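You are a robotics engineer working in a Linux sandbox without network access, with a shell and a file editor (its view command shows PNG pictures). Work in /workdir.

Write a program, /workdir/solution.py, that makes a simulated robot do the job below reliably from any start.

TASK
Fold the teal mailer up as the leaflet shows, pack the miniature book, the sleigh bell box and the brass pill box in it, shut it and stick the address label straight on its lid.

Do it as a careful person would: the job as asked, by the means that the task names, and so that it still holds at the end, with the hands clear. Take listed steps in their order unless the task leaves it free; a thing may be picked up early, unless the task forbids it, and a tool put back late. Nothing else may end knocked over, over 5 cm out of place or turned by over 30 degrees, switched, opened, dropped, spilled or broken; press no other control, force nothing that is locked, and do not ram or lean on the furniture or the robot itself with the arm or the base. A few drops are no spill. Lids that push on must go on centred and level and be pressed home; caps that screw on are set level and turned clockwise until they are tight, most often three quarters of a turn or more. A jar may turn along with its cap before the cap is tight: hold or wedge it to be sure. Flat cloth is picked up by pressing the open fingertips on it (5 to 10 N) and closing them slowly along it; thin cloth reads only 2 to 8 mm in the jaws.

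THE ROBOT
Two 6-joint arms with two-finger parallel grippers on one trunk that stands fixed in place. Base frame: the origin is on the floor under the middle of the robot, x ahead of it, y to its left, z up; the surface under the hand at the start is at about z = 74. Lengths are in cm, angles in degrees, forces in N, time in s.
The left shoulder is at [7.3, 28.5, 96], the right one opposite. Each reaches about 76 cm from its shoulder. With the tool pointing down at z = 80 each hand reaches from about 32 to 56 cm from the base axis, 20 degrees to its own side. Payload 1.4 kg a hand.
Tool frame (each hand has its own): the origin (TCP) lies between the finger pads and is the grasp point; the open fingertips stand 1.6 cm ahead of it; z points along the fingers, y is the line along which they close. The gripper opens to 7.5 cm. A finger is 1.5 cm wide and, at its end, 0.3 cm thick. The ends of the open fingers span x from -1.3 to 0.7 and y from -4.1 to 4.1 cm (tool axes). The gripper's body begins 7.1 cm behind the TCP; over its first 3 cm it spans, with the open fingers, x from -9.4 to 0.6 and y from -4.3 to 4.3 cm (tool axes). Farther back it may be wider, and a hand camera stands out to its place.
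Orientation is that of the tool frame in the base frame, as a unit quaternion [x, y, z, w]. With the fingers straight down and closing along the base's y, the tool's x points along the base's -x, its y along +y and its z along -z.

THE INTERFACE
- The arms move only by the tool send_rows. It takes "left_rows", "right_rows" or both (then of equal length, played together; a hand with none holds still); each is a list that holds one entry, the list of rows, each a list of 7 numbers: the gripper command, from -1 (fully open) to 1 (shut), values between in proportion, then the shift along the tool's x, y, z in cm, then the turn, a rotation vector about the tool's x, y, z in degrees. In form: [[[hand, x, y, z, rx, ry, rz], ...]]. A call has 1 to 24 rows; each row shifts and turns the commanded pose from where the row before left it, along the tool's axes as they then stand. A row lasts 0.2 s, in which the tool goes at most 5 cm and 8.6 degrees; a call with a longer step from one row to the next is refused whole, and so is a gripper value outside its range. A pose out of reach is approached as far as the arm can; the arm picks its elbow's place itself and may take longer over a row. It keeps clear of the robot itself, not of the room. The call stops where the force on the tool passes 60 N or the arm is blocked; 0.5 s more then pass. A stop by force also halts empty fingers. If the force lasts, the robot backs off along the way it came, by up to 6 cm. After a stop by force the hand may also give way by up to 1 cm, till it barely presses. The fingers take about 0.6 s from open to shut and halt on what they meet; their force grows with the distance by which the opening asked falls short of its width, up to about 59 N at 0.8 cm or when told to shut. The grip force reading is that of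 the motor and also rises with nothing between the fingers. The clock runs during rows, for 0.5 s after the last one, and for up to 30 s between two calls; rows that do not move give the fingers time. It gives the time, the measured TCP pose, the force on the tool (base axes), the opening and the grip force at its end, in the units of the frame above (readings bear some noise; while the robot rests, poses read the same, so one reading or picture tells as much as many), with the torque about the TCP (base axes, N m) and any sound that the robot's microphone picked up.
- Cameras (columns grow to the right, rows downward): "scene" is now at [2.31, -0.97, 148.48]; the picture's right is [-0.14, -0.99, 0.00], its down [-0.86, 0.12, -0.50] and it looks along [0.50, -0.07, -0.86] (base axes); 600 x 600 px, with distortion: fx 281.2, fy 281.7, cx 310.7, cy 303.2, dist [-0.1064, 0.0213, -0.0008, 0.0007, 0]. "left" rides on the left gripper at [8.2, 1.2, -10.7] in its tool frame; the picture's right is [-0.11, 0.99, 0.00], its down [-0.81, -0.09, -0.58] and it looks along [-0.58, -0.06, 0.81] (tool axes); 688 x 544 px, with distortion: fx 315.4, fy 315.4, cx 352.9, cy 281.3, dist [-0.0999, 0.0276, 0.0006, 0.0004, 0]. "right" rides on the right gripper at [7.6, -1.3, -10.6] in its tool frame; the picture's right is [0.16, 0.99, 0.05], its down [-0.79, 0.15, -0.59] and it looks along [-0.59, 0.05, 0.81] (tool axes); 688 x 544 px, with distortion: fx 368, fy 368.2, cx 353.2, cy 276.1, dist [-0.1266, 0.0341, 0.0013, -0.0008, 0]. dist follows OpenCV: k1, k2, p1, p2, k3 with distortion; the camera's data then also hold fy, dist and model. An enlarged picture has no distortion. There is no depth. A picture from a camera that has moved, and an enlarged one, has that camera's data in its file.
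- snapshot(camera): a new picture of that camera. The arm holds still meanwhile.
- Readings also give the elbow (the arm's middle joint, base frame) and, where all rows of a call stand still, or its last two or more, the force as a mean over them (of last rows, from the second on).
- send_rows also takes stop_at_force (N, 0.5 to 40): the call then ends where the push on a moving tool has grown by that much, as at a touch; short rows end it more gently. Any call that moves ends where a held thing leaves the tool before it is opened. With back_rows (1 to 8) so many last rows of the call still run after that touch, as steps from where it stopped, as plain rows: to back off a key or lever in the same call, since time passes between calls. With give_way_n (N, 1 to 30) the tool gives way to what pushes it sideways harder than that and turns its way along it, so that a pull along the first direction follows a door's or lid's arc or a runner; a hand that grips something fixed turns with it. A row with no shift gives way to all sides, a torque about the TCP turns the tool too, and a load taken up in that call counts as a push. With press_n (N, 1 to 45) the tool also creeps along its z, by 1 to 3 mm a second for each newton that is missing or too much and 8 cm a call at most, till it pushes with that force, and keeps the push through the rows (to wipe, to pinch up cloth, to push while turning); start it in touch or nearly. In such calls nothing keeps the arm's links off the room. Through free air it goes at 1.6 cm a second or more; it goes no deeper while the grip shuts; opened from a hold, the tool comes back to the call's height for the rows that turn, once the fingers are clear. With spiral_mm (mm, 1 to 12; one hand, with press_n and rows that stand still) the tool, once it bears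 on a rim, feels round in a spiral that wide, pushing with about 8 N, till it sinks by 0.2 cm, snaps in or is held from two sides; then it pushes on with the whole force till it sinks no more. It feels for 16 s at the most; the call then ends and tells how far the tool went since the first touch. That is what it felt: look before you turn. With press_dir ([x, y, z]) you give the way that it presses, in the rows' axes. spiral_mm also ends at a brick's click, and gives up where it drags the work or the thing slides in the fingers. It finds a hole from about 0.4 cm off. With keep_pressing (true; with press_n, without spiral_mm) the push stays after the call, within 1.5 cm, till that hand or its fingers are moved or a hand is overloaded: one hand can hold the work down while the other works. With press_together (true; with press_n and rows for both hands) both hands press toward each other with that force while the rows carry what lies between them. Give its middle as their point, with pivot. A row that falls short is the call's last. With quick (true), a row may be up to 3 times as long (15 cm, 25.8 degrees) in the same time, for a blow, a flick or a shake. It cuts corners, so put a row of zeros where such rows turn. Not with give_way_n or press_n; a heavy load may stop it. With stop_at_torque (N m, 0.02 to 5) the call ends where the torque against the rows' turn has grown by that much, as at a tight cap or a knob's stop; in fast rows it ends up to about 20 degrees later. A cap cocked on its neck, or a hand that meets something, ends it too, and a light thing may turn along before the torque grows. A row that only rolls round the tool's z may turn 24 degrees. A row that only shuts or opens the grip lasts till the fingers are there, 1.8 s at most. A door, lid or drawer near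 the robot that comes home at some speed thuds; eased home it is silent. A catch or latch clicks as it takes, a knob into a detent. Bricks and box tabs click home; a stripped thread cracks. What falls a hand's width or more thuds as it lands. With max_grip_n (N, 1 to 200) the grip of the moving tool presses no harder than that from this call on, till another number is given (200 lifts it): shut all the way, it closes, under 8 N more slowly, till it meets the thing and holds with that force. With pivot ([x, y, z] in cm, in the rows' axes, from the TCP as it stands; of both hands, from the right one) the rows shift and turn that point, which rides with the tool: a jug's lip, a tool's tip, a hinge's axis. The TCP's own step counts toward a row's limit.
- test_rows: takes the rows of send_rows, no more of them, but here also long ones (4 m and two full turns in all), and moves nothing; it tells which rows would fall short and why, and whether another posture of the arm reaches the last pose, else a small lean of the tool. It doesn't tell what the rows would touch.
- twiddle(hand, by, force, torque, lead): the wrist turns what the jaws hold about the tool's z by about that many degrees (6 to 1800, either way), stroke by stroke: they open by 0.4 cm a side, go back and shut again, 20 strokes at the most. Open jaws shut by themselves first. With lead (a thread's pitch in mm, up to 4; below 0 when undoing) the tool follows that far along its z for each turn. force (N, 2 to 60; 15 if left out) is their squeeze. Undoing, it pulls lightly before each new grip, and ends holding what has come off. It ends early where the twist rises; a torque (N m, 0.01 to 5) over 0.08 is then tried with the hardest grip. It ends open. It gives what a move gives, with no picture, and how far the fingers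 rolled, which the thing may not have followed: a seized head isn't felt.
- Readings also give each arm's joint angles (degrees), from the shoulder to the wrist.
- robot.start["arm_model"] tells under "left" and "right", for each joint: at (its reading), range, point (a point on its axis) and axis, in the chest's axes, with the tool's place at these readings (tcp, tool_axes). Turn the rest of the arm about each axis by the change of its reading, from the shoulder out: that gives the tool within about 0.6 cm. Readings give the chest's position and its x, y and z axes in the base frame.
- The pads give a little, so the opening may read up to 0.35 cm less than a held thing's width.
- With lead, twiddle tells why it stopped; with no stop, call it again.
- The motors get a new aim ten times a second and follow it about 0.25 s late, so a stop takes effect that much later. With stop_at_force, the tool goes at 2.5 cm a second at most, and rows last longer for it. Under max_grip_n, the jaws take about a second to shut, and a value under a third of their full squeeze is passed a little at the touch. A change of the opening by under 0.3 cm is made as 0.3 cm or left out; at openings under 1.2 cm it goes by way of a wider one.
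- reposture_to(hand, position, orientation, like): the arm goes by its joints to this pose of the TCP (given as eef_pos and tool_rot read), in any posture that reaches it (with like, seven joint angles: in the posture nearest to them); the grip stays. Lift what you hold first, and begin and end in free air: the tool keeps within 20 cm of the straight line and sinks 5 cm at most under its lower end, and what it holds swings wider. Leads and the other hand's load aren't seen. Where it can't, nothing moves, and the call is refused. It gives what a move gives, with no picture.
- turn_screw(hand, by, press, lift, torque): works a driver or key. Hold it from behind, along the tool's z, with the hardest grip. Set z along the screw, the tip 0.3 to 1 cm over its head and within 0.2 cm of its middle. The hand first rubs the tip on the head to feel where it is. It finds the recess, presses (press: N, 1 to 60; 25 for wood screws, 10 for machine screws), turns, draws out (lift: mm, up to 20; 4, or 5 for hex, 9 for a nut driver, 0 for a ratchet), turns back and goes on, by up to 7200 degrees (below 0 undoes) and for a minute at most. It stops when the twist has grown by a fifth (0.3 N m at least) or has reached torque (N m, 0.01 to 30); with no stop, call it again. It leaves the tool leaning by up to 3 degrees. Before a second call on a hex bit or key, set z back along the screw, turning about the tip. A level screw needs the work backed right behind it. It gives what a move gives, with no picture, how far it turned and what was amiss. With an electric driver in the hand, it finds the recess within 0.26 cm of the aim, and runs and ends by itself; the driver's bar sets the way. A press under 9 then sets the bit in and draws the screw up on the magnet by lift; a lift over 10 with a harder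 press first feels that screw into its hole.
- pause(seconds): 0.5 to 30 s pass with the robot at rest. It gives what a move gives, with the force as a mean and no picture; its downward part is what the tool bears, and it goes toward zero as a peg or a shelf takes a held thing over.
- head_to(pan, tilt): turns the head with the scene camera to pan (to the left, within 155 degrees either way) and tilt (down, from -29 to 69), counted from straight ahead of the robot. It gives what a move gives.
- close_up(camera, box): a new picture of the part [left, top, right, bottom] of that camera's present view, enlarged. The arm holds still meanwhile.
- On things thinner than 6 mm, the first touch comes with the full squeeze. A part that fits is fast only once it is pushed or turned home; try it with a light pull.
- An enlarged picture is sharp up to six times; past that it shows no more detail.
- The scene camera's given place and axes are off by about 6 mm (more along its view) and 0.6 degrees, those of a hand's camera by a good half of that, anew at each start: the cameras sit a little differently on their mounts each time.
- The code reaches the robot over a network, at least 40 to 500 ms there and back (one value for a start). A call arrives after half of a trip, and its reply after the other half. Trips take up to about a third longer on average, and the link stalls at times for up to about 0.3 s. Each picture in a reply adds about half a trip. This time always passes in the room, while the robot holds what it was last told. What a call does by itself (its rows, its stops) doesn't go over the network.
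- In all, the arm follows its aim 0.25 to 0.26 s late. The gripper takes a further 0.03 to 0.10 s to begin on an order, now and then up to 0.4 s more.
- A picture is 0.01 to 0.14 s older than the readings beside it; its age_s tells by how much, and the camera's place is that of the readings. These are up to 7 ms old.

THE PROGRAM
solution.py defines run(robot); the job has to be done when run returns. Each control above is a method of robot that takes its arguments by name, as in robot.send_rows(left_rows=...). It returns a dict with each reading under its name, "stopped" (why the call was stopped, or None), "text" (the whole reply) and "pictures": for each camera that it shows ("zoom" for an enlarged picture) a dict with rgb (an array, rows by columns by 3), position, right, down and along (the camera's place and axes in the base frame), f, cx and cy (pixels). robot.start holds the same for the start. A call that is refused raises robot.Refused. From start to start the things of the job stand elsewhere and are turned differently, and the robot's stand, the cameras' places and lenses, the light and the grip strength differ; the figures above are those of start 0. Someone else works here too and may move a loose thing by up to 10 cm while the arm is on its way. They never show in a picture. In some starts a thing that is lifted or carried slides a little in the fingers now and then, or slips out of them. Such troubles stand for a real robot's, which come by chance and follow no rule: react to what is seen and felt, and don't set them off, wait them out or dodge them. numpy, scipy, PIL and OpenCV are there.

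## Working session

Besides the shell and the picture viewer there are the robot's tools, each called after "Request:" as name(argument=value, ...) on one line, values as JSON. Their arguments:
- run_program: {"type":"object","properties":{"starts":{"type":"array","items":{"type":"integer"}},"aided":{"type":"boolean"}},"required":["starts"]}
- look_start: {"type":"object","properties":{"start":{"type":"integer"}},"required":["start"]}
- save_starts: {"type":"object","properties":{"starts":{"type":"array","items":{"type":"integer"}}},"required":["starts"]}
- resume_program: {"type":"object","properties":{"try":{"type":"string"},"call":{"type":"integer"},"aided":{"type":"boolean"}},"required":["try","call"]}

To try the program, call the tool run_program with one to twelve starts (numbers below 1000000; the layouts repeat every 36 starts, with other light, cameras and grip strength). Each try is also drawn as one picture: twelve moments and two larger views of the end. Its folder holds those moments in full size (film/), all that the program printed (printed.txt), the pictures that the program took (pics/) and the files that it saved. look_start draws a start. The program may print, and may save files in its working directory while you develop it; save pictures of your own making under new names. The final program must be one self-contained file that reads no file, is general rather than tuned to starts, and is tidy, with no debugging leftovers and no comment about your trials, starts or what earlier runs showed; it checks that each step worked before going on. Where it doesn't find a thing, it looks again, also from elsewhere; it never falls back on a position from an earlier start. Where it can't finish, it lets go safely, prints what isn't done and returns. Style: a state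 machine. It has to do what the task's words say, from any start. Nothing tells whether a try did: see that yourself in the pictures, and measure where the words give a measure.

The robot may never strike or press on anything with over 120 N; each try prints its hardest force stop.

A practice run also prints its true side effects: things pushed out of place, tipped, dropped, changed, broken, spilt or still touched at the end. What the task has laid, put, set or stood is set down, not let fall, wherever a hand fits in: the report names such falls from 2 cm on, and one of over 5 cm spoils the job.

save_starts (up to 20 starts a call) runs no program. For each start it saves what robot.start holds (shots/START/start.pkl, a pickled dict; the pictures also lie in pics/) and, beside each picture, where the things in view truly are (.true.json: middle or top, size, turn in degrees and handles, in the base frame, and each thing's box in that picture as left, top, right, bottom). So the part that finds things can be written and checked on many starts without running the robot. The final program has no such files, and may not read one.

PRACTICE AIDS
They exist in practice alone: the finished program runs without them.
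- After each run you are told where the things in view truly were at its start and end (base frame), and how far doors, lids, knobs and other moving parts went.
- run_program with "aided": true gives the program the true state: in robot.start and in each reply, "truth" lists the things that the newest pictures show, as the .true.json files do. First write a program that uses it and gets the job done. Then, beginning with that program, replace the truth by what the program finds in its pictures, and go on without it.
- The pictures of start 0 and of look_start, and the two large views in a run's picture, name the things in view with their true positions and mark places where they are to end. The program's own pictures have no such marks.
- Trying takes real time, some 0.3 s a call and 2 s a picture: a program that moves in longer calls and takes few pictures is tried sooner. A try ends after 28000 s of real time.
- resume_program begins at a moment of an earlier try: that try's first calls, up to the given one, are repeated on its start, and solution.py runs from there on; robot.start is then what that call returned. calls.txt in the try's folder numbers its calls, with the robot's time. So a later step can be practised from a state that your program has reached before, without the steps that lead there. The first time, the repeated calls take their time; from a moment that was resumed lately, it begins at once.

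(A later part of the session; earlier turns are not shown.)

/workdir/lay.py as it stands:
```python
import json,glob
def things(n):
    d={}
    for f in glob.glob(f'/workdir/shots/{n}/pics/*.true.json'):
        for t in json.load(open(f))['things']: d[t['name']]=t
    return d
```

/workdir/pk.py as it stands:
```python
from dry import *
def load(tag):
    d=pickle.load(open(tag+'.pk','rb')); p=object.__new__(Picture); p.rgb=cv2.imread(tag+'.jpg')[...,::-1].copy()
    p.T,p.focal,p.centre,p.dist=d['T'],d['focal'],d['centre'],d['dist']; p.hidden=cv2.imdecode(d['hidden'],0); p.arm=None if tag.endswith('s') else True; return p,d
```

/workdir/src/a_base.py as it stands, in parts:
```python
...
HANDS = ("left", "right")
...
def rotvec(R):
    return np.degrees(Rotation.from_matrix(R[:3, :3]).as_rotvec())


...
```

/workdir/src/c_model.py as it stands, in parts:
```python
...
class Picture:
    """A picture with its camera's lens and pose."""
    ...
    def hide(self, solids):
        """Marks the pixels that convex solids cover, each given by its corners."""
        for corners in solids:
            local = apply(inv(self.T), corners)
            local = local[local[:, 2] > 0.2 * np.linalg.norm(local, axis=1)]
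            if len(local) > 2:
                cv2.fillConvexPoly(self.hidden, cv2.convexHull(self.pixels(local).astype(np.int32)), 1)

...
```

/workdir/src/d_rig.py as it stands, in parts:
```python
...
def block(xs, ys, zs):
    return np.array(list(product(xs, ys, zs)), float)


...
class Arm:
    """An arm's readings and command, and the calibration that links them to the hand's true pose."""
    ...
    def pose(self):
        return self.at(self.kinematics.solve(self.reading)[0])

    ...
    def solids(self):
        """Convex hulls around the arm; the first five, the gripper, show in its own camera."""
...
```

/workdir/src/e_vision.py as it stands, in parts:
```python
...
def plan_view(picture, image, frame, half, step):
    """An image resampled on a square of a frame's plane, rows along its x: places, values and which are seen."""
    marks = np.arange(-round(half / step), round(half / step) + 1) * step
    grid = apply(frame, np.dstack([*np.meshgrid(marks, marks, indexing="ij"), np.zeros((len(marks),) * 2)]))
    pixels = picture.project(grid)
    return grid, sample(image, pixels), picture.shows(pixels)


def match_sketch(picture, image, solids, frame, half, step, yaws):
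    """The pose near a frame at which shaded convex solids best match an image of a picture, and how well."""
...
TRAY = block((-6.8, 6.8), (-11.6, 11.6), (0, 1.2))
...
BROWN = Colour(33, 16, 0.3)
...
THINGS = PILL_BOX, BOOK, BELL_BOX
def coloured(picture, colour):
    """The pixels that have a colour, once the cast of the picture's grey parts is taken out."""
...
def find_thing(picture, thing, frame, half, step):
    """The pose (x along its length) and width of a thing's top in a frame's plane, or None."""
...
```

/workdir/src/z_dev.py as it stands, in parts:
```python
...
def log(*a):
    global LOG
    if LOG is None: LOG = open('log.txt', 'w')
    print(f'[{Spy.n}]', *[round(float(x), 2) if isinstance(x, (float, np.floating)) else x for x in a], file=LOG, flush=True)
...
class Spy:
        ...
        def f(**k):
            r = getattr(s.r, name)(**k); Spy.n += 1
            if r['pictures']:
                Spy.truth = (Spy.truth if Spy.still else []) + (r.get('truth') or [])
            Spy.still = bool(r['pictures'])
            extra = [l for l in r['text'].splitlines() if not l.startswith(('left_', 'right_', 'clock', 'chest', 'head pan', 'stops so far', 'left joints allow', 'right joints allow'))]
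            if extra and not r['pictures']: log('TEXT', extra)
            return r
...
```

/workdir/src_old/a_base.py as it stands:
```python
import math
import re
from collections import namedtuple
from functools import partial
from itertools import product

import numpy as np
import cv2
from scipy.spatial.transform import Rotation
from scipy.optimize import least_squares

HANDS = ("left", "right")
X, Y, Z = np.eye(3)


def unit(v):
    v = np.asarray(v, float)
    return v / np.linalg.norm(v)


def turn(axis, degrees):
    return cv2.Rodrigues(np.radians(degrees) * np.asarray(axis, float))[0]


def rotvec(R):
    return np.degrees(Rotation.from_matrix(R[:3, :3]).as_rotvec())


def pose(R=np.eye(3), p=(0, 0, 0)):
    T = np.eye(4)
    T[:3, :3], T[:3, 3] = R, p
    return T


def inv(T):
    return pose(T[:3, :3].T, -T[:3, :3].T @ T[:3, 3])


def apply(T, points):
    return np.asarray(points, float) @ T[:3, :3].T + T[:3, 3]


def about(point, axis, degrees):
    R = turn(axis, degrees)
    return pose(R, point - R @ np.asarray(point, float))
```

View /workdir/pics/m.png

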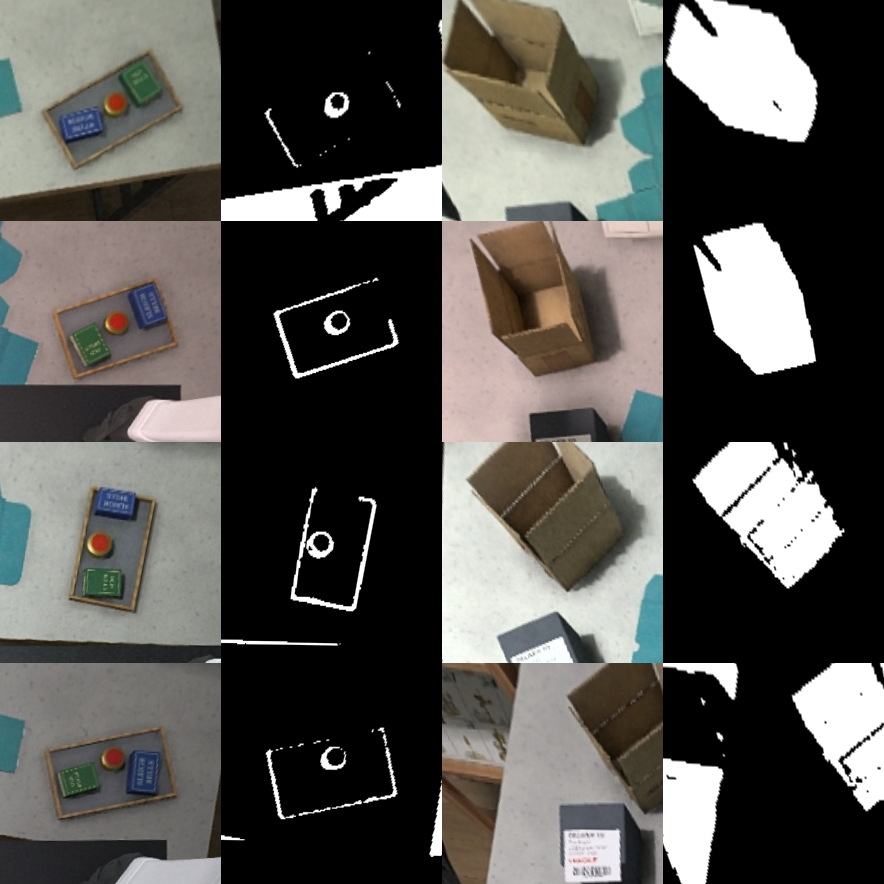

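```bash
cd /workdir && cat > t7.py <<'EOF'
from pk import *
from lay import things
def tray(p,z):
    tops=[find_thing(p,t,pose(p=(42,-30,z+2)),34,.25) for t in THINGS]; m=[f[0][:2,3] for f in tops if f]
    if len(m)<2: return
    near=pose(p=(*np.mean(m,0),z)); blue=np.log(p.rgb[...,2]+20.)
    light=np.percentile(plan_view(p,blue,near,15,.5)[1],75); dark=np.clip(light-blue,0,.5)
    return max(((*match_sketch(p,dark,[(1.,s*TRAY),(.7,s*TRAY*[.84,.9,0]+.6*Z)],near,4,.3,range(0,180,5)),s) for s in (.94,1,1.07)),key=lambda r:r[1])
def carton(p,z):
    b=coloured(p,BROWN); C=np.vstack([block((-8.4,8.4),(-6.4,6.4),(0,)),block((-8.8,8.8),(-6.8,6.8),(12.2,))])
    T,m=match_sketch(p,b,[(1.,C)],pose(p=(64,34,z)),24,.6,range(0,180,15)); return match_sketch(p,b,[(1.,C)],T,4,.3,range(0,180,5))
def err(r,t): return r and t and f"{(r[0][:2,3]-t['centre'][:2]).round(1)} {(rotvec(r[0])[2]-t['yaw']+90)%180-90:.0f} m{r[1]:.2f} {r[2:]} {t['size'][:2]}"
for n in [*range(36),'073_start30','073_start2','073_start6','073_start15']:
    if isinstance(n,int):
        T=things(n); s=pickle.load(open(f'shots/{n}/start.pkl','rb')); p=Picture(s['pictures']['scene']); z=T['teal mailer']['centre'][2]-.15
        for h in HANDS: p.hide(Arm(s,h).solids())
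    else: p,d=load(f'runs/{n}/p008_s'); z=d['M'][0][2,3]; T={t['name']:t for t in d['truth']}
    vis=lambda k:k in T and plan_view(p,p.rgb,pose(p=T[k]['centre']),9,1)[2].mean()>.6
    if vis('order tray') or vis('mailing carton'): print(n,vis('order tray') and err(tray(p,z),T['order tray']),'|',vis('mailing carton') and err(carton(p,z),T['mailing carton']))
EOF
python3 t7.py
```

```text
0 None | False
1 [-0.5 -0.9] -1 m0.36 (1.07,) [13.7, 24.7] | False
2 [-0.3 -1.2] 2 m0.45 (1,) [13.9, 21.5] | [-0.1 -0.8] 2 m0.70 () [16.8, 12.8]
3 [0.5 1.2] -4 m0.54 (1,) [13.0, 24.0] | False
6 [ 0.3 -0.5] 1 m0.55 (1,) [12.9, 22.5] | False
7 [0.4 1. ] 2 m0.71 (1,) [14.5, 23.2] | [0.8 1.1] 1 m0.68 () [16.8, 12.8]
10 [-0.6 -0.3] -2 m0.49 (1,) [13.7, 22.3] | False
12 [0.3 0.5] 2 m0.72 (1,) [13.4, 24.1] | False
15 [-0.5 -1.2] -1 m0.38 (1.07,) [14.0, 23.8] | False
16 [ 0.2 -0. ] -1 m0.38 (1,) [13.5, 23.7] | False
17 [-0.7  0.3] 0 m0.38 (1,) [13.4, 24.7] | False
18 [-0.6  0.5] -1 m0.43 (1,) [13.3, 21.3] | False
19 [-0.4  1.7] 2 m0.39 (0.94,) [13.0, 24.7] | False
20 [-0.  0.] 2 m0.73 (1.07,) [13.5, 24.2] | [-0.5  1.2] 6 m0.65 () [16.8, 12.8]
21 [ 1.  -0.6] 2 m0.41 (1,) [13.8, 24.0] | False
22 [-0.4 -0.1] 2 m0.71 (1,) [14.1, 23.9] | [-0.3 -0.5] -2 m0.53 () [16.8, 12.8]
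29 [-1.9 -0.5] -2 m0.50 (1,) [13.6, 21.5] | False
33 [-1.  -0.9] 1 m0.35 (1.07,) [14.3, 24.8] | False
35 [ 1.  -4.2] 2 m0.24 (1,) [15.0, 22.8] | False
073_start30 [-0.6 -0.2] 0 m0.68 (1,) [13.3, 24.6] | False
073_start2 [ 0.4 -1.6] 2 m0.45 (1,) [13.9, 21.5] | [ 0.5 -1. ] 2 m0.67 () [16.8, 12.8]
073_start6 [ 0.1 -0.5] 1 m0.75 (1,) [12.9, 22.5] | False
073_start15 [-0.7  0.3] -1 m0.55 (1,) [14.0, 23.8] | False
```

```bash
cd /workdir && wc -l src/*.py && cat src/a_base.py src/c_model.py
```

```text
    46 src/a_base.py
    50 src/b_arm.py
   113 src/c_model.py
   292 src/d_rig.py
   365 src/e_vision.py
   179 src/f_job.py
   193 src/g_0hand.py
   259 src/g_fold.py
   111 src/h_pack.py
   140 src/i_lid.py
   126 src/j_label.py
    78 src/k_main.py
    12 src/y_try.py
    71 src/z_dev.py
  2035 total
import math
import re
from collections import namedtuple
from contextlib import suppress
from functools import partial
from itertools import product

import numpy as np
import cv2
from scipy.spatial.transform import Rotation
from scipy.optimize import least_squares

HANDS = ("left", "right")
X, Y, Z = np.eye(3)


def unit(v):
    v = np.asarray(v, float)
    return v / np.linalg.norm(v)


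def turn(axis, degrees):
    return cv2.Rodrigues(np.radians(degrees) * np.asarray(axis, float))[0]


def rotvec(R):
    return np.degrees(Rotation.from_matrix(R[:3, :3]).as_rotvec())


def pose(R=np.eye(3), p=(0, 0, 0)):
    T = np.eye(4)
    T[:3, :3], T[:3, 3] = R, p
    return T


def inv(T):
    return pose(T[:3, :3].T, -T[:3, :3].T @ T[:3, 3])


def apply(T, points):
    return np.asarray(points, float) @ T[:3, :3].T + T[:3, 3]


def about(point, axis, degrees):
    R = turn(axis, degrees)
    return pose(R, point - R @ np.asarray(point, float))


# The mailer's frame: x to its right, y toward the lid, z up from the table under its floor.
CARD = 0.3
HALF_LONG, HALF_WIDE, HIGH = 9.82, 5.9, 6.31
EAR_X, WING_X, ROLL = 9.49, 8.72, 0.67
LID_Y, TUCK_Y = 12.23, 23.66


def mirrored(points, sx=1, sy=1):
    return [(sx * x, sy * y) for x, y in points]


def cut_pattern():
    """Each panel's parent, a point on its crease, the way it extends, and its outline."""
    def across(points):
        return points + mirrored(points, sx=-1)[::-1]

    def along(points):
        return points + mirrored(points, sy=-1)[::-1]

    top, inner = HALF_LONG + HIGH, HALF_LONG + HIGH + ROLL
    ear = [(EAR_X, 6.3), (14.5, 6.3), (14.9, 6.7), (14.9, 10.4), (12.42, 11.76), (EAR_X, 11.93)]
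    wing = [(WING_X, 12.47), (9.55, 12.6), (10.4, 12.97), (11.2, 13.55), (12.1, 14.45), (13.05, 15.7),
            (14.05, 17.27), (14.05, 21.1), (WING_X, 22.95)]
    panels = {
        "floor": (None, (0, 0), Y, across([(HALF_LONG, -HALF_WIDE), (HALF_LONG, HALF_WIDE)])),
        "front": ("floor", (0, -HALF_WIDE), -Y,
                  across([(0.3, -11.1), (0.85, -11.5), (1.05, -12.14), (EAR_X, -12.14), (EAR_X, -HALF_WIDE)])),
        "back": ("floor", (0, HALF_WIDE), Y, across([(EAR_X, HALF_WIDE), (EAR_X, LID_Y)])),
        "lid": ("back", (0, LID_Y), Y, across([(WING_X, LID_Y), (WING_X, TUCK_Y)])),
        "tuck": ("lid", (0, TUCK_Y), Y,
                 across([(8.22, TUCK_Y), (8.22, 26.95), (8.04, 27.87), (7.52, 28.65), (6.74, 29.17), (5.82, 29.35)])),
    }
    for s in (-1, 1):
        panels["outer", s] = ("floor", (s * HALF_LONG, 0), s * X,
                              mirrored(along([(HALF_LONG, HALF_WIDE), (10.4, 6.05), (top, 6.05)]), s))
        panels["top", s] = (("outer", s), (s * top, 0), s * X, mirrored(along([(top, 5.63), (inner, 5.61)]), s))
        panels["inner", s] = (("top", s), (s * inner, 0), s * X, mirrored(along([(inner, 5.61), (22.8, 5.33)]), s))
        panels["front ear", s] = ("front", (s * EAR_X, 0), s * X, mirrored(ear, s, -1))
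        panels["back ear", s] = ("back", (s * EAR_X, 0), s * X, mirrored(ear, s))
        panels["wing", s] = ("lid", (s * WING_X, 0), s * X, mirrored(wing, s))
    return panels


PANELS = cut_pattern()
SLOTS = [mirrored([(8.88, 1.86), (9.36, 1.86), (9.36, 4.33), (8.88, 4.33)], sx, sy)
         for sx in (-1, 1) for sy in (-1, 1)]


def folded(angles):
    """For each panel, the motion that takes it from the flat blank to its folded place."""
    places = {}
    for name, (parent, crease, outward, _) in PANELS.items():
        places[name] = np.eye(4) if parent is None else places[parent] @ about(
            np.array([*crease, CARD / 2]), (outward[1], -outward[0], 0), angles.get(name, 0.0))
    return places


class Picture:
    """A picture with its camera's lens and pose."""

    def __init__(self, data):
        self.rgb = np.asarray(data["rgb"])
        axes = Rotation.from_matrix(np.array([data["right"], data["down"], data["along"]]).T).as_matrix()
        self.T = pose(axes, data["position"])
        self.focal = np.array([data["f"], data.get("fy", data["f"])])
        self.centre = np.array([data["cx"], data["cy"]])
        self.dist = np.array(data.get("dist", np.zeros(5)), float)
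        self.hidden = np.zeros(self.rgb.shape[:2], np.uint8)

    def hide(self, solids):
        """Marks the pixels that convex solids cover, each given by its corners."""
        for corners in solids:
            local = apply(inv(self.T), corners)
            local = local[local[:, 2] > 0.2 * np.linalg.norm(local, axis=1)]
            if len(local) > 2:
                cv2.fillConvexPoly(self.hidden, cv2.convexHull(self.pixels(local).astype(np.int32)), 1)

    def pixels(self, points):
        """Pixels of points that are given in the camera's own frame."""
        depth = np.maximum(points[..., 2], 0.05)
        x, y = points[..., 0] / depth, points[..., 1] / depth
        k1, k2, p1, p2, _ = self.dist
        r = np.minimum(x * x + y * y, 4.0)
        gain = 1 + k1 * r + k2 * r * r
        bent = np.stack([x * gain + 2 * p1 * x * y + p2 * (r + 2 * x * x),
                         y * gain + 2 * p2 * x * y + p1 * (r + 2 * y * y)], -1)
        return np.clip(bent * self.focal + self.centre, -2e4, 2e4)

    def project(self, points):
        return self.pixels(apply(inv(self.T), points))

    def rays(self, pixels):
        flat = (np.asarray(pixels, float).reshape(-1, 1, 2) - self.centre) / self.focal
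        flat = cv2.undistortPoints(flat, np.eye(3), self.dist).reshape(-1, 2)
        return np.c_[flat, np.ones(len(flat))] @ self.T[:3, :3].T

    def on_level(self, points, z):
        """Where the lines of sight through points meet a level."""
        rays = points - self.T[:3, 3]
        return self.T[:3, 3] + rays * ((z - self.T[2, 3]) / rays[:, 2:])

    def shows(self, pixels, margin=2):
        size = np.array(self.rgb.shape[1::-1])
        cells = np.clip(np.round(pixels), 0, size - 1).astype(int)
        return (((pixels >= margin) & (pixels <= size - 1 - margin)).all(-1)
                & (self.hidden[cells[..., 1], cells[..., 0]] == 0))


def sample(image, pixels):
    pixels = pixels.astype(np.float32)
    return cv2.remap(image, pixels[..., 0], pixels[..., 1], cv2.INTER_LINEAR, borderMode=cv2.BORDER_REPLICATE)
```

```bash
cd /workdir && cat src/b_arm.py src/d_rig.py
```

```text
DOWN = np.diag([-1.0, 1.0, -1.0])


class Kinematics:
    """One arm's chain (a swivel, three pitch joints, a side tilt, a roll), sized from the robot's model."""

    def __init__(self, start, hand):
        model = start["arm_model"][hand]
        used = [i for i, (low, high) in enumerate(model["range"]) if high > low]
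        points = np.array(model["point"])[used] + start["chest position"]
        at, tilt_axis = np.array(model["at"])[used], unit(model["axis"][used[4]])
        self.range = np.array(model["range"])[used]
        self.range[4] -= self.range[4].mean()
        self.base = np.r_[points[0, :2], points[1, 2]]
        wrist = points[4] + tilt_axis * ((points[3] - points[4]) @ tilt_axis)
        self.lengths = np.linalg.norm(np.diff([self.base, *points[1:4], wrist], axis=0), axis=1)
        self.crook = np.degrees(np.arccos(unit(points[3] - points[2])[2])) - at[1] - at[2]
        self.wrist = np.array(model["tool_axes"]) @ (wrist - model["tcp"] - start["chest position"])

    def chain(self, q):
        """The tool's pose, and a point and the direction of each joint's axis."""
        swivel = turn(Z, q[0])
        pitches = np.radians([90, q[1], q[1] + q[2] + self.crook, q[1] + q[2] + q[3]])
        links = self.lengths[:, None] * (np.outer(np.sin(pitches), swivel[:, 0]) + np.outer(np.cos(pitches), Z))
        joints = self.base + np.cumsum(links, axis=0)
        R = swivel @ turn(Y, q[1] + q[2] + q[3]) @ turn(X, q[4])
        axes = np.array([Z, swivel[:, 1], swivel[:, 1], swivel[:, 1], R[:, 0], R[:, 2]])
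        R = R @ turn(Z, q[5])
        return pose(R, joints[3] - R @ self.wrist), np.array([self.base, *joints, joints[3]]), axes

    def solve(self, T, zeros=0.0):
        """Joint angles for a pose, and their least distance from a joint's end (negative out of reach)."""
        wrist = apply(T, self.wrist) - self.base
        swivel = math.degrees(math.atan2(wrist[1], wrist[0]))
        R = turn(Z, -swivel) @ T[:3, :3]
        pitch = math.pi - math.atan2(R[0, 2], -R[2, 2])
        tilt = -math.asin(max(-1.0, min(1.0, R[1, 2])))
        roll = math.atan2(R[1, 0], R[1, 1])
        offset, upper, fore, neck = self.lengths
        out = math.hypot(wrist[0], wrist[1]) - offset - neck * math.sin(pitch)
        up = wrist[2] - neck * math.cos(pitch)
        stretch = (out * out + up * up - upper * upper - fore * fore) / (2 * upper * fore)
        elbow = math.acos(max(-1.0, min(1.0, stretch)))
        shoulder = math.atan2(out, up) - math.atan2(fore * math.sin(elbow), upper + fore * math.cos(elbow))
        elbow -= math.radians(self.crook)
        q = np.r_[swivel, np.degrees([shoulder, elbow, pitch - shoulder - elbow, tilt, roll])] - zeros
        spare = min((q - self.range[:, 0]).min(), (self.range[:, 1] - q).min(), 200 * (1 - abs(stretch)))
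        return q, spare


class Trouble(Exception):
    """A step of the job cannot be carried out."""


OPEN = 7.5
FRICTION_LAG = np.array([0.14, 0.33, 0.27, 0.2, 0.3, 0.3])
JOINT_STIFFNESS = np.array([78.0, 78.0, 78.0, 11.0, 11.0, 11.0])
TIP = np.array([0.1, 0.0, 1.6])
MID_POSTURE = np.array([0.0, 30.0, 100.0, 35.0, 0.0, 0.0])
# Spreads of an arm's errors: joint zeros, gains and bends, swivel play, link lengths, base, camera aim.
ARM_SPREAD = np.repeat([2.5, 0.25, 0.2, 0.15, 0.23, 0.9, 0.8, 0.3], [6, 6, 6, 1, 4, 3, 3, 3])


def twist(x, centre=np.zeros(3)):
    return pose(p=x[:3]) @ about(centre, x[3:], 1.0)


def block(xs, ys, zs):
    return np.array(list(product(xs, ys, zs)), float)


def between(A, B, share):
    return pose(A[:3, :3] @ turn(rotvec(inv(A) @ B), share), A[:3, 3] + share * (B[:3, 3] - A[:3, 3]))


def apart(A, B):
    return np.linalg.norm(A[:3, 3] - B[:3, 3]), np.linalg.norm(rotvec(inv(A) @ B))


class Boxes:
    """Obstacles, each given by a frame and the corners that it bounds."""

    def __init__(self, boxes):
        self.frames = np.array([inv(frame) for frame, _ in boxes])
        self.low, self.high = (np.array([[bound(corners, 0)] for _, corners in boxes]) for bound in (np.min, np.max))

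    def gaps(self, points):
        """Each point's distance from the nearest box, negative inside."""
        local = points @ self.frames[:, :3, :3].transpose(0, 2, 1) + self.frames[:, None, :3, 3]
        beyond = np.maximum(self.low - local, local - self.high)
        return (np.linalg.norm(np.maximum(beyond, 0), axis=2) + np.minimum(beyond.max(2), 0)).min(0)


CHEST = Boxes([(np.eye(4), block((-12, 16), (-42, 42), (87, 90)))])
# Shifts of the hand at the start and at the end of a swing.
DETOURS = sorted(product((0 * Z, 8 * Z, 15 * Z, 8 * X, 8 * Z - 7 * X), repeat=2), key=lambda pair: np.abs(pair).sum())

# A hand's pose, its opening (None keeps it) and the force in newtons that its fingertips exert there.
Station = namedtuple("Station", "pose opening push", defaults=(None, (0.0, 0.0, 0.0)))


class Arm:
    """An arm's readings and command, and the calibration that links them to the hand's true pose."""

    def __init__(self, start, name):
        self.name, self.side = name, 1 if name == "right" else -1
        self.kinematics = Kinematics(start, name)
        self.read(start)
        self.command, self.grip, self.adrift = self.reading, self.opening, True
        self.given_mount = inv(self.reading) @ Picture(start["pictures"][name]).T
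        self.camera_at = self.given_mount[:3, 3]
        self.errors, self.lead = np.zeros(len(ARM_SPREAD)), np.zeros(6)
        self.sightings = []
        self.aim, self.push = self.pose(), np.zeros(3)

    def read(self, reply):
        self.reading = pose(Rotation.from_quat(reply[self.name + "_tool_rot"]).as_matrix(),
                            reply[self.name + "_eef_pos"])
        self.opening = reply[self.name + "_opening"]
        self.force = np.array(reply[self.name + "_contact_force"])

    def mount(self):
        return pose(self.given_mount[:3, :3] @ turn(self.errors[29:], 1.0), self.camera_at)

    def model(self, q, play, slopes=False):
        """The true tool pose at these joint readings, and if asked how it changes with the errors."""
        e = self.errors
        swing = (q - MID_POSTURE - [35 * self.side, 0, 0, 0, 0, 0]) / [50, 50, 50, 50, 50, 80]
        T, points, axes = self.kinematics.chain(
            q + e[:6] + e[6:12] * swing + e[12:18] * swing ** 2 + np.eye(6)[0] * e[18] * play)
        links = np.diff(points[:5], axis=0) / self.kinematics.lengths[:, None]
        T = twist(e[23:29], points[0]) @ pose(p=e[19:23] @ links) @ T
        if not slopes:
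            return T
        camera = T @ self.mount()
        joints = np.c_[np.radians(np.cross(axes, camera[:3, 3] - points)), axes]
        base = np.c_[np.radians(np.cross(np.eye(3), camera[:3, 3] - points[0])), np.eye(3)]
        return T, np.vstack([joints, joints * swing[:, None], joints * swing[:, None] ** 2, joints[0] * play,
                             np.c_[links, 0 * links], np.eye(6)[:3], base,
                             np.c_[np.zeros((3, 3)), camera[:3, :3].T]]).T

    def play(self):
        return self.lead[0] / FRICTION_LAG[0]

    def at(self, q):
        return self.model(q, self.play())

    def pose(self):
        return self.at(self.kinematics.solve(self.reading)[0])

    def joints_for(self, T):
        """The joint readings at which the hand truly has this pose, and their spare range."""
        q, spare = self.kinematics.solve(T)
        for _ in range(3):
            q, spare = self.kinematics.solve(self.kinematics.chain(q + self.errors[:6])[0]
                                             @ inv(self.model(q, self.play())) @ T, self.errors[:6])
        return q, spare

    def within_reach(self, T, spot=TIP, spare=3.0, most=20):
        """The pose, leaned toward the shoulder and rolled about a spot of the hand as far as the joints need."""
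        point = apply(T, spot)
        axis = unit(np.cross(point - self.kinematics.base, Z))
        for lean in range(most):
            option = about(point, axis, lean) @ T
            q, left = self.joints_for(option)
            excess = abs(q[5]) + spare + 0.5 - self.kinematics.range[5, 1]
            if 0 < excess < 15:
                option = option @ about(spot, Z, -excess * np.sign(q[5]))
                left = self.joints_for(option)[1]
            if left >= spare:
                return option
        return T

    def give(self, q):
        """By how many degrees each joint yields to a newton at the fingertips, along each axis."""
        T, points, axes = self.kinematics.chain(q)
        return np.degrees(np.cross(axes, apply(T, TIP) - points) / 100 / JOINT_STIFFNESS[:, None])

    def pushing(self):
        """The force that the fingertips exert, from how far the joints lag behind their command."""
        q, wanted = (self.kinematics.solve(T)[0] for T in (self.reading, self.command))
        return np.linalg.lstsq(self.give(q), wanted - self.lead - q, rcond=None)[0]

    def solids(self):
        """Convex hulls around the arm; the first five, the gripper, show in its own camera."""
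        T, half = self.pose(), self.opening / 2
        parts = [block((-9.7, 0.9), (-4.6, 4.6), (-10.5, -6.8))]
        for s in (-1, 1):
            parts += [np.vstack([block((-0.6, 0.8), (half - 0.15, half + 0.45), (1.75,)),
                                 block((-6.5, 0.9), (half - 0.15, half + 2.2), (-4.4,))]) * [1, s, 1],
                      block((-9.6, 0.9), (half - 0.15, half + 2.4), (-7, -4.2)) * [1, s, 1]]
        parts += [block((-8, -1), (-3.5, 3.5), (-20, -10)),
                  np.vstack([block((-1, 0), (-1.2, 1.2), (-13, -10)),
                             self.camera_at + block((-2, 3), (-2.3, 2.3), (-3.5, 1))])]
        joints, cube = self.kinematics.chain(self.kinematics.solve(T)[0])[1], block(*[(-4, 4)] * 3)
        return [apply(T, part) for part in parts] + [np.vstack([a + cube, b + cube])
                                                     for a, b in zip(joints[1:4], joints[2:5])]

    def gaps(self, q, opening, obstacles):
        """About how many cm a posture keeps from the joints' ends, and each part from the chest and obstacles."""
        def balls(T, joints):
            return np.vstack([joints[2:5], (joints[2] + joints[3]) / 2, apply(T, parts)])

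        parts = np.vstack([self.camera_at, block((-8, -4.4, -1), (-3.5, 3.5), (-8,)),
                           *(block((x,), (-opening / 2, opening / 2), (z,)) for x, z in ((-1.5, -3), (0, 1)))])
        radii = np.repeat([4, 2, 0.6], [4, 9, 2])
        true = balls(self.at(q), self.kinematics.chain(q + self.errors[:6])[1])
        nearest = np.min([obstacles.gaps(true), CHEST.gaps(true), CHEST.gaps(balls(*self.kinematics.chain(q)[:2]))], 0)
        return np.r_[((self.kinematics.range - q[:, None]) * [-1, 1]).min() / 3, nearest - radii]

    def room(self, T, obstacles):
        """The least of those gaps at a pose, the fingers' apart."""
        q, spare = self.joints_for(T)
        return min(spare / 3, self.gaps(q, OPEN, obstacles)[:-4].min())

    def way(self, end, opening, obstacles, speed):
        """Postures, a row apart, that lead to an end posture directly or else by the freest detour."""
        start, best = self.joints_for(self.aim)[0], None
        wanted = np.minimum(np.minimum(self.gaps(start, opening, obstacles), self.gaps(end, opening, obstacles)), 2.5)
        for first, last in DETOURS:
            marks = [start, *(self.joints_for(pose(p=shift) @ self.at(q))[0]
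                              for shift, q in ((first, start), (last, end)) if np.any(shift)), end]
            postures = []
            for a, b in zip(marks, marks[1:]):
                poses = [self.at(q) for q in np.linspace(a, b, 5)]
                rows = 4 * max(max(np.divide(apart(A, B), (0.2 * speed, 7.6))) for A, B in zip(poses, poses[1:]))
                postures += [*np.linspace(a, b, max(1, math.ceil(rows)) + 1)[1:]]
            lack = max((wanted - self.gaps(q, opening, obstacles)).max() for q in postures)
            if best is None or lack < best[0] - 0.3:
                best = lack, postures
            if best[0] < 0.6:
                break
        log('way', self.name, best[0], first, last) if best[0] > .6 else 0
        return best[1]

    def calibrate(self):
        """Fits the errors to the camera poses that were measured against the mailer."""
        for _ in range(5):
            H, g = np.diag(ARM_SPREAD ** -2.0), -self.errors / ARM_SPREAD ** 2
            for q, play, seen, spread in self.sightings:
                T, J = self.model(q, play, slopes=True)
                camera = T @ self.mount()
                miss = np.r_[seen[:3, 3] - camera[:3, 3], rotvec(seen @ inv(camera))]
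                weight = np.linalg.inv(spread + 0.08 ** 2 * np.eye(6))
                H, g = H + J.T @ weight @ J, g + J.T @ weight @ miss
            self.errors = self.errors + np.linalg.solve(H, g)


class Rig:
    """Moves the hands along paths of true poses and takes pictures."""

    def __init__(self, robot):
        self.robot = robot
        self.left, self.right = (Arm(robot.start, name) for name in HANDS)
        self.arms = {-1: self.left, 1: self.right}
        self.scene_mount = np.eye(4)
        self.clicks = 0

    def take(self, reply):
        for arm in self.arms.values():
            arm.read(reply)
        self.clicks += reply["text"].count("click")
        return reply

    def wait(self, seconds=0.5):
        self.take(self.robot.pause(seconds=seconds))

    def move(self, paths, speed=10.0, **options):
        """Leads hands through their stations or plain poses, all in step."""
        tracks = {arm: [Station(arm.aim, arm.grip, arm.push)] for arm in paths}
        for stations in zip(*paths.values()):
            legs = {}
            for arm, station in zip(paths, stations):
                start, (T, opening, push) = tracks[arm][-1], station if isinstance(station, tuple) else Station(station)
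                legs[arm] = (start, Station(T, start.opening if opening is None else opening, np.array(push, float)))
            rows = max(max(np.divide((*apart(a.pose, b.pose), np.linalg.norm(a.push - b.push)),
                                     (0.2 * speed, min(7.0, 2.5 + 0.5 * speed), 2.5))) for a, b in legs.values())
            rows = max(1, math.ceil(rows - 0.02))
            for arm, (a, b) in legs.items():
                tracks[arm] += [Station(between(a.pose, b.pose, share), a.opening + share * (b.opening - a.opening),
                                        a.push + share * (b.push - a.push)) for share in np.arange(1, rows + 1) / rows]
        return self.follow({arm: track[1:] for arm, track in tracks.items()}, options)

    def follow(self, tracks, options):
        tracks = {arm: [Station(arm.within_reach(T), *rest) for T, *rest in track] for arm, track in tracks.items()}
        joints = {arm: [arm.joints_for(T) for T, _, _ in [Station(arm.aim)] + track] for arm, track in tracks.items()}
        for arm, postures in joints.items():
            worst = min(postures[1:], key=lambda posture: posture[1])
            if worst[1] < 0.5:
                raise Trouble(f"the {arm.name} hand cannot reach along its path (joints {worst[0].round()})")
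        first = 0
        while first < len(next(iter(tracks.values()))):
            rows = {arm.name + "_rows": [[self.row(arm, track[k], joints[arm][k][0], joints[arm][k + 1][0])
                                          for k in range(first, min(first + 24, len(track)))]]
                    for arm, track in tracks.items()}
            reply = self.take(self.robot.send_rows(**rows, **options))
            let_go = re.search(r"row (\d+).*held thing left", reply["text"])
            first += int(let_go[1]) if let_go else 24
            if reply["stopped"] or "out of reach" in reply["text"]:
                for arm in tracks:
                    arm.command, arm.adrift = arm.reading, True
                    if not let_go:
                        arm.aim, arm.push = arm.pose(), np.zeros(3)
                if not let_go:
                    raise Trouble(f"a move was cut short ({reply['stopped'] or 'out of reach'})")

    def anchor(self, arm):
        """Gives a resting arm its commanded pose anew, since a stopped call leaves that pose in doubt."""
        self.take(self.robot.reposture_to(hand=arm.name, position=arm.command[:3, 3].tolist(),
                                          orientation=Rotation.from_matrix(arm.command[:3, :3]).as_quat().tolist()))
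        arm.adrift = False

    @staticmethod
    def row(arm, station, before, after):
        """The row for one step; each joint's command leads by what friction and the push hold it back."""
        arm.aim, arm.grip, arm.push = station
        arm.lead = np.clip(arm.lead + after - before, -FRICTION_LAG, FRICTION_LAG)
        command = arm.kinematics.chain(after + arm.lead + arm.give(after) @ arm.push)[0]
        step = inv(arm.command) @ command
        shift, spin = step[:3, 3], rotvec(step)
        share = 1 / max(1.0, np.linalg.norm(shift) / 4.9, np.linalg.norm(spin) / 8.5)
        arm.command = arm.command @ pose(turn(spin, share), shift * share)
        return [float(v) for v in (np.clip(1 - 2 * arm.grip / OPEN, -1, 1), *shift * share, *spin * share)]

    def picture(self, arm=None, box=None):
        """A picture from a hand's camera or the head's, with the camera's calibrated pose."""
        name = arm.name if arm else "scene"
        if box is None:
            picture = Picture(self.robot.snapshot(camera=name)["pictures"][name])
        else:
            picture = Picture(self.robot.close_up(camera=name, box=[int(v) for v in box])["pictures"]["zoom"])
        picture.arm = arm
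        if arm:
            arm.reading = picture.T @ inv(arm.given_mount)
            picture.T = arm.pose() @ arm.mount()
        else:
            picture.T = picture.T @ self.scene_mount
        for other in self.arms.values():
            picture.hide(other.solids()[:5] if other is arm else other.solids())
        return picture
```

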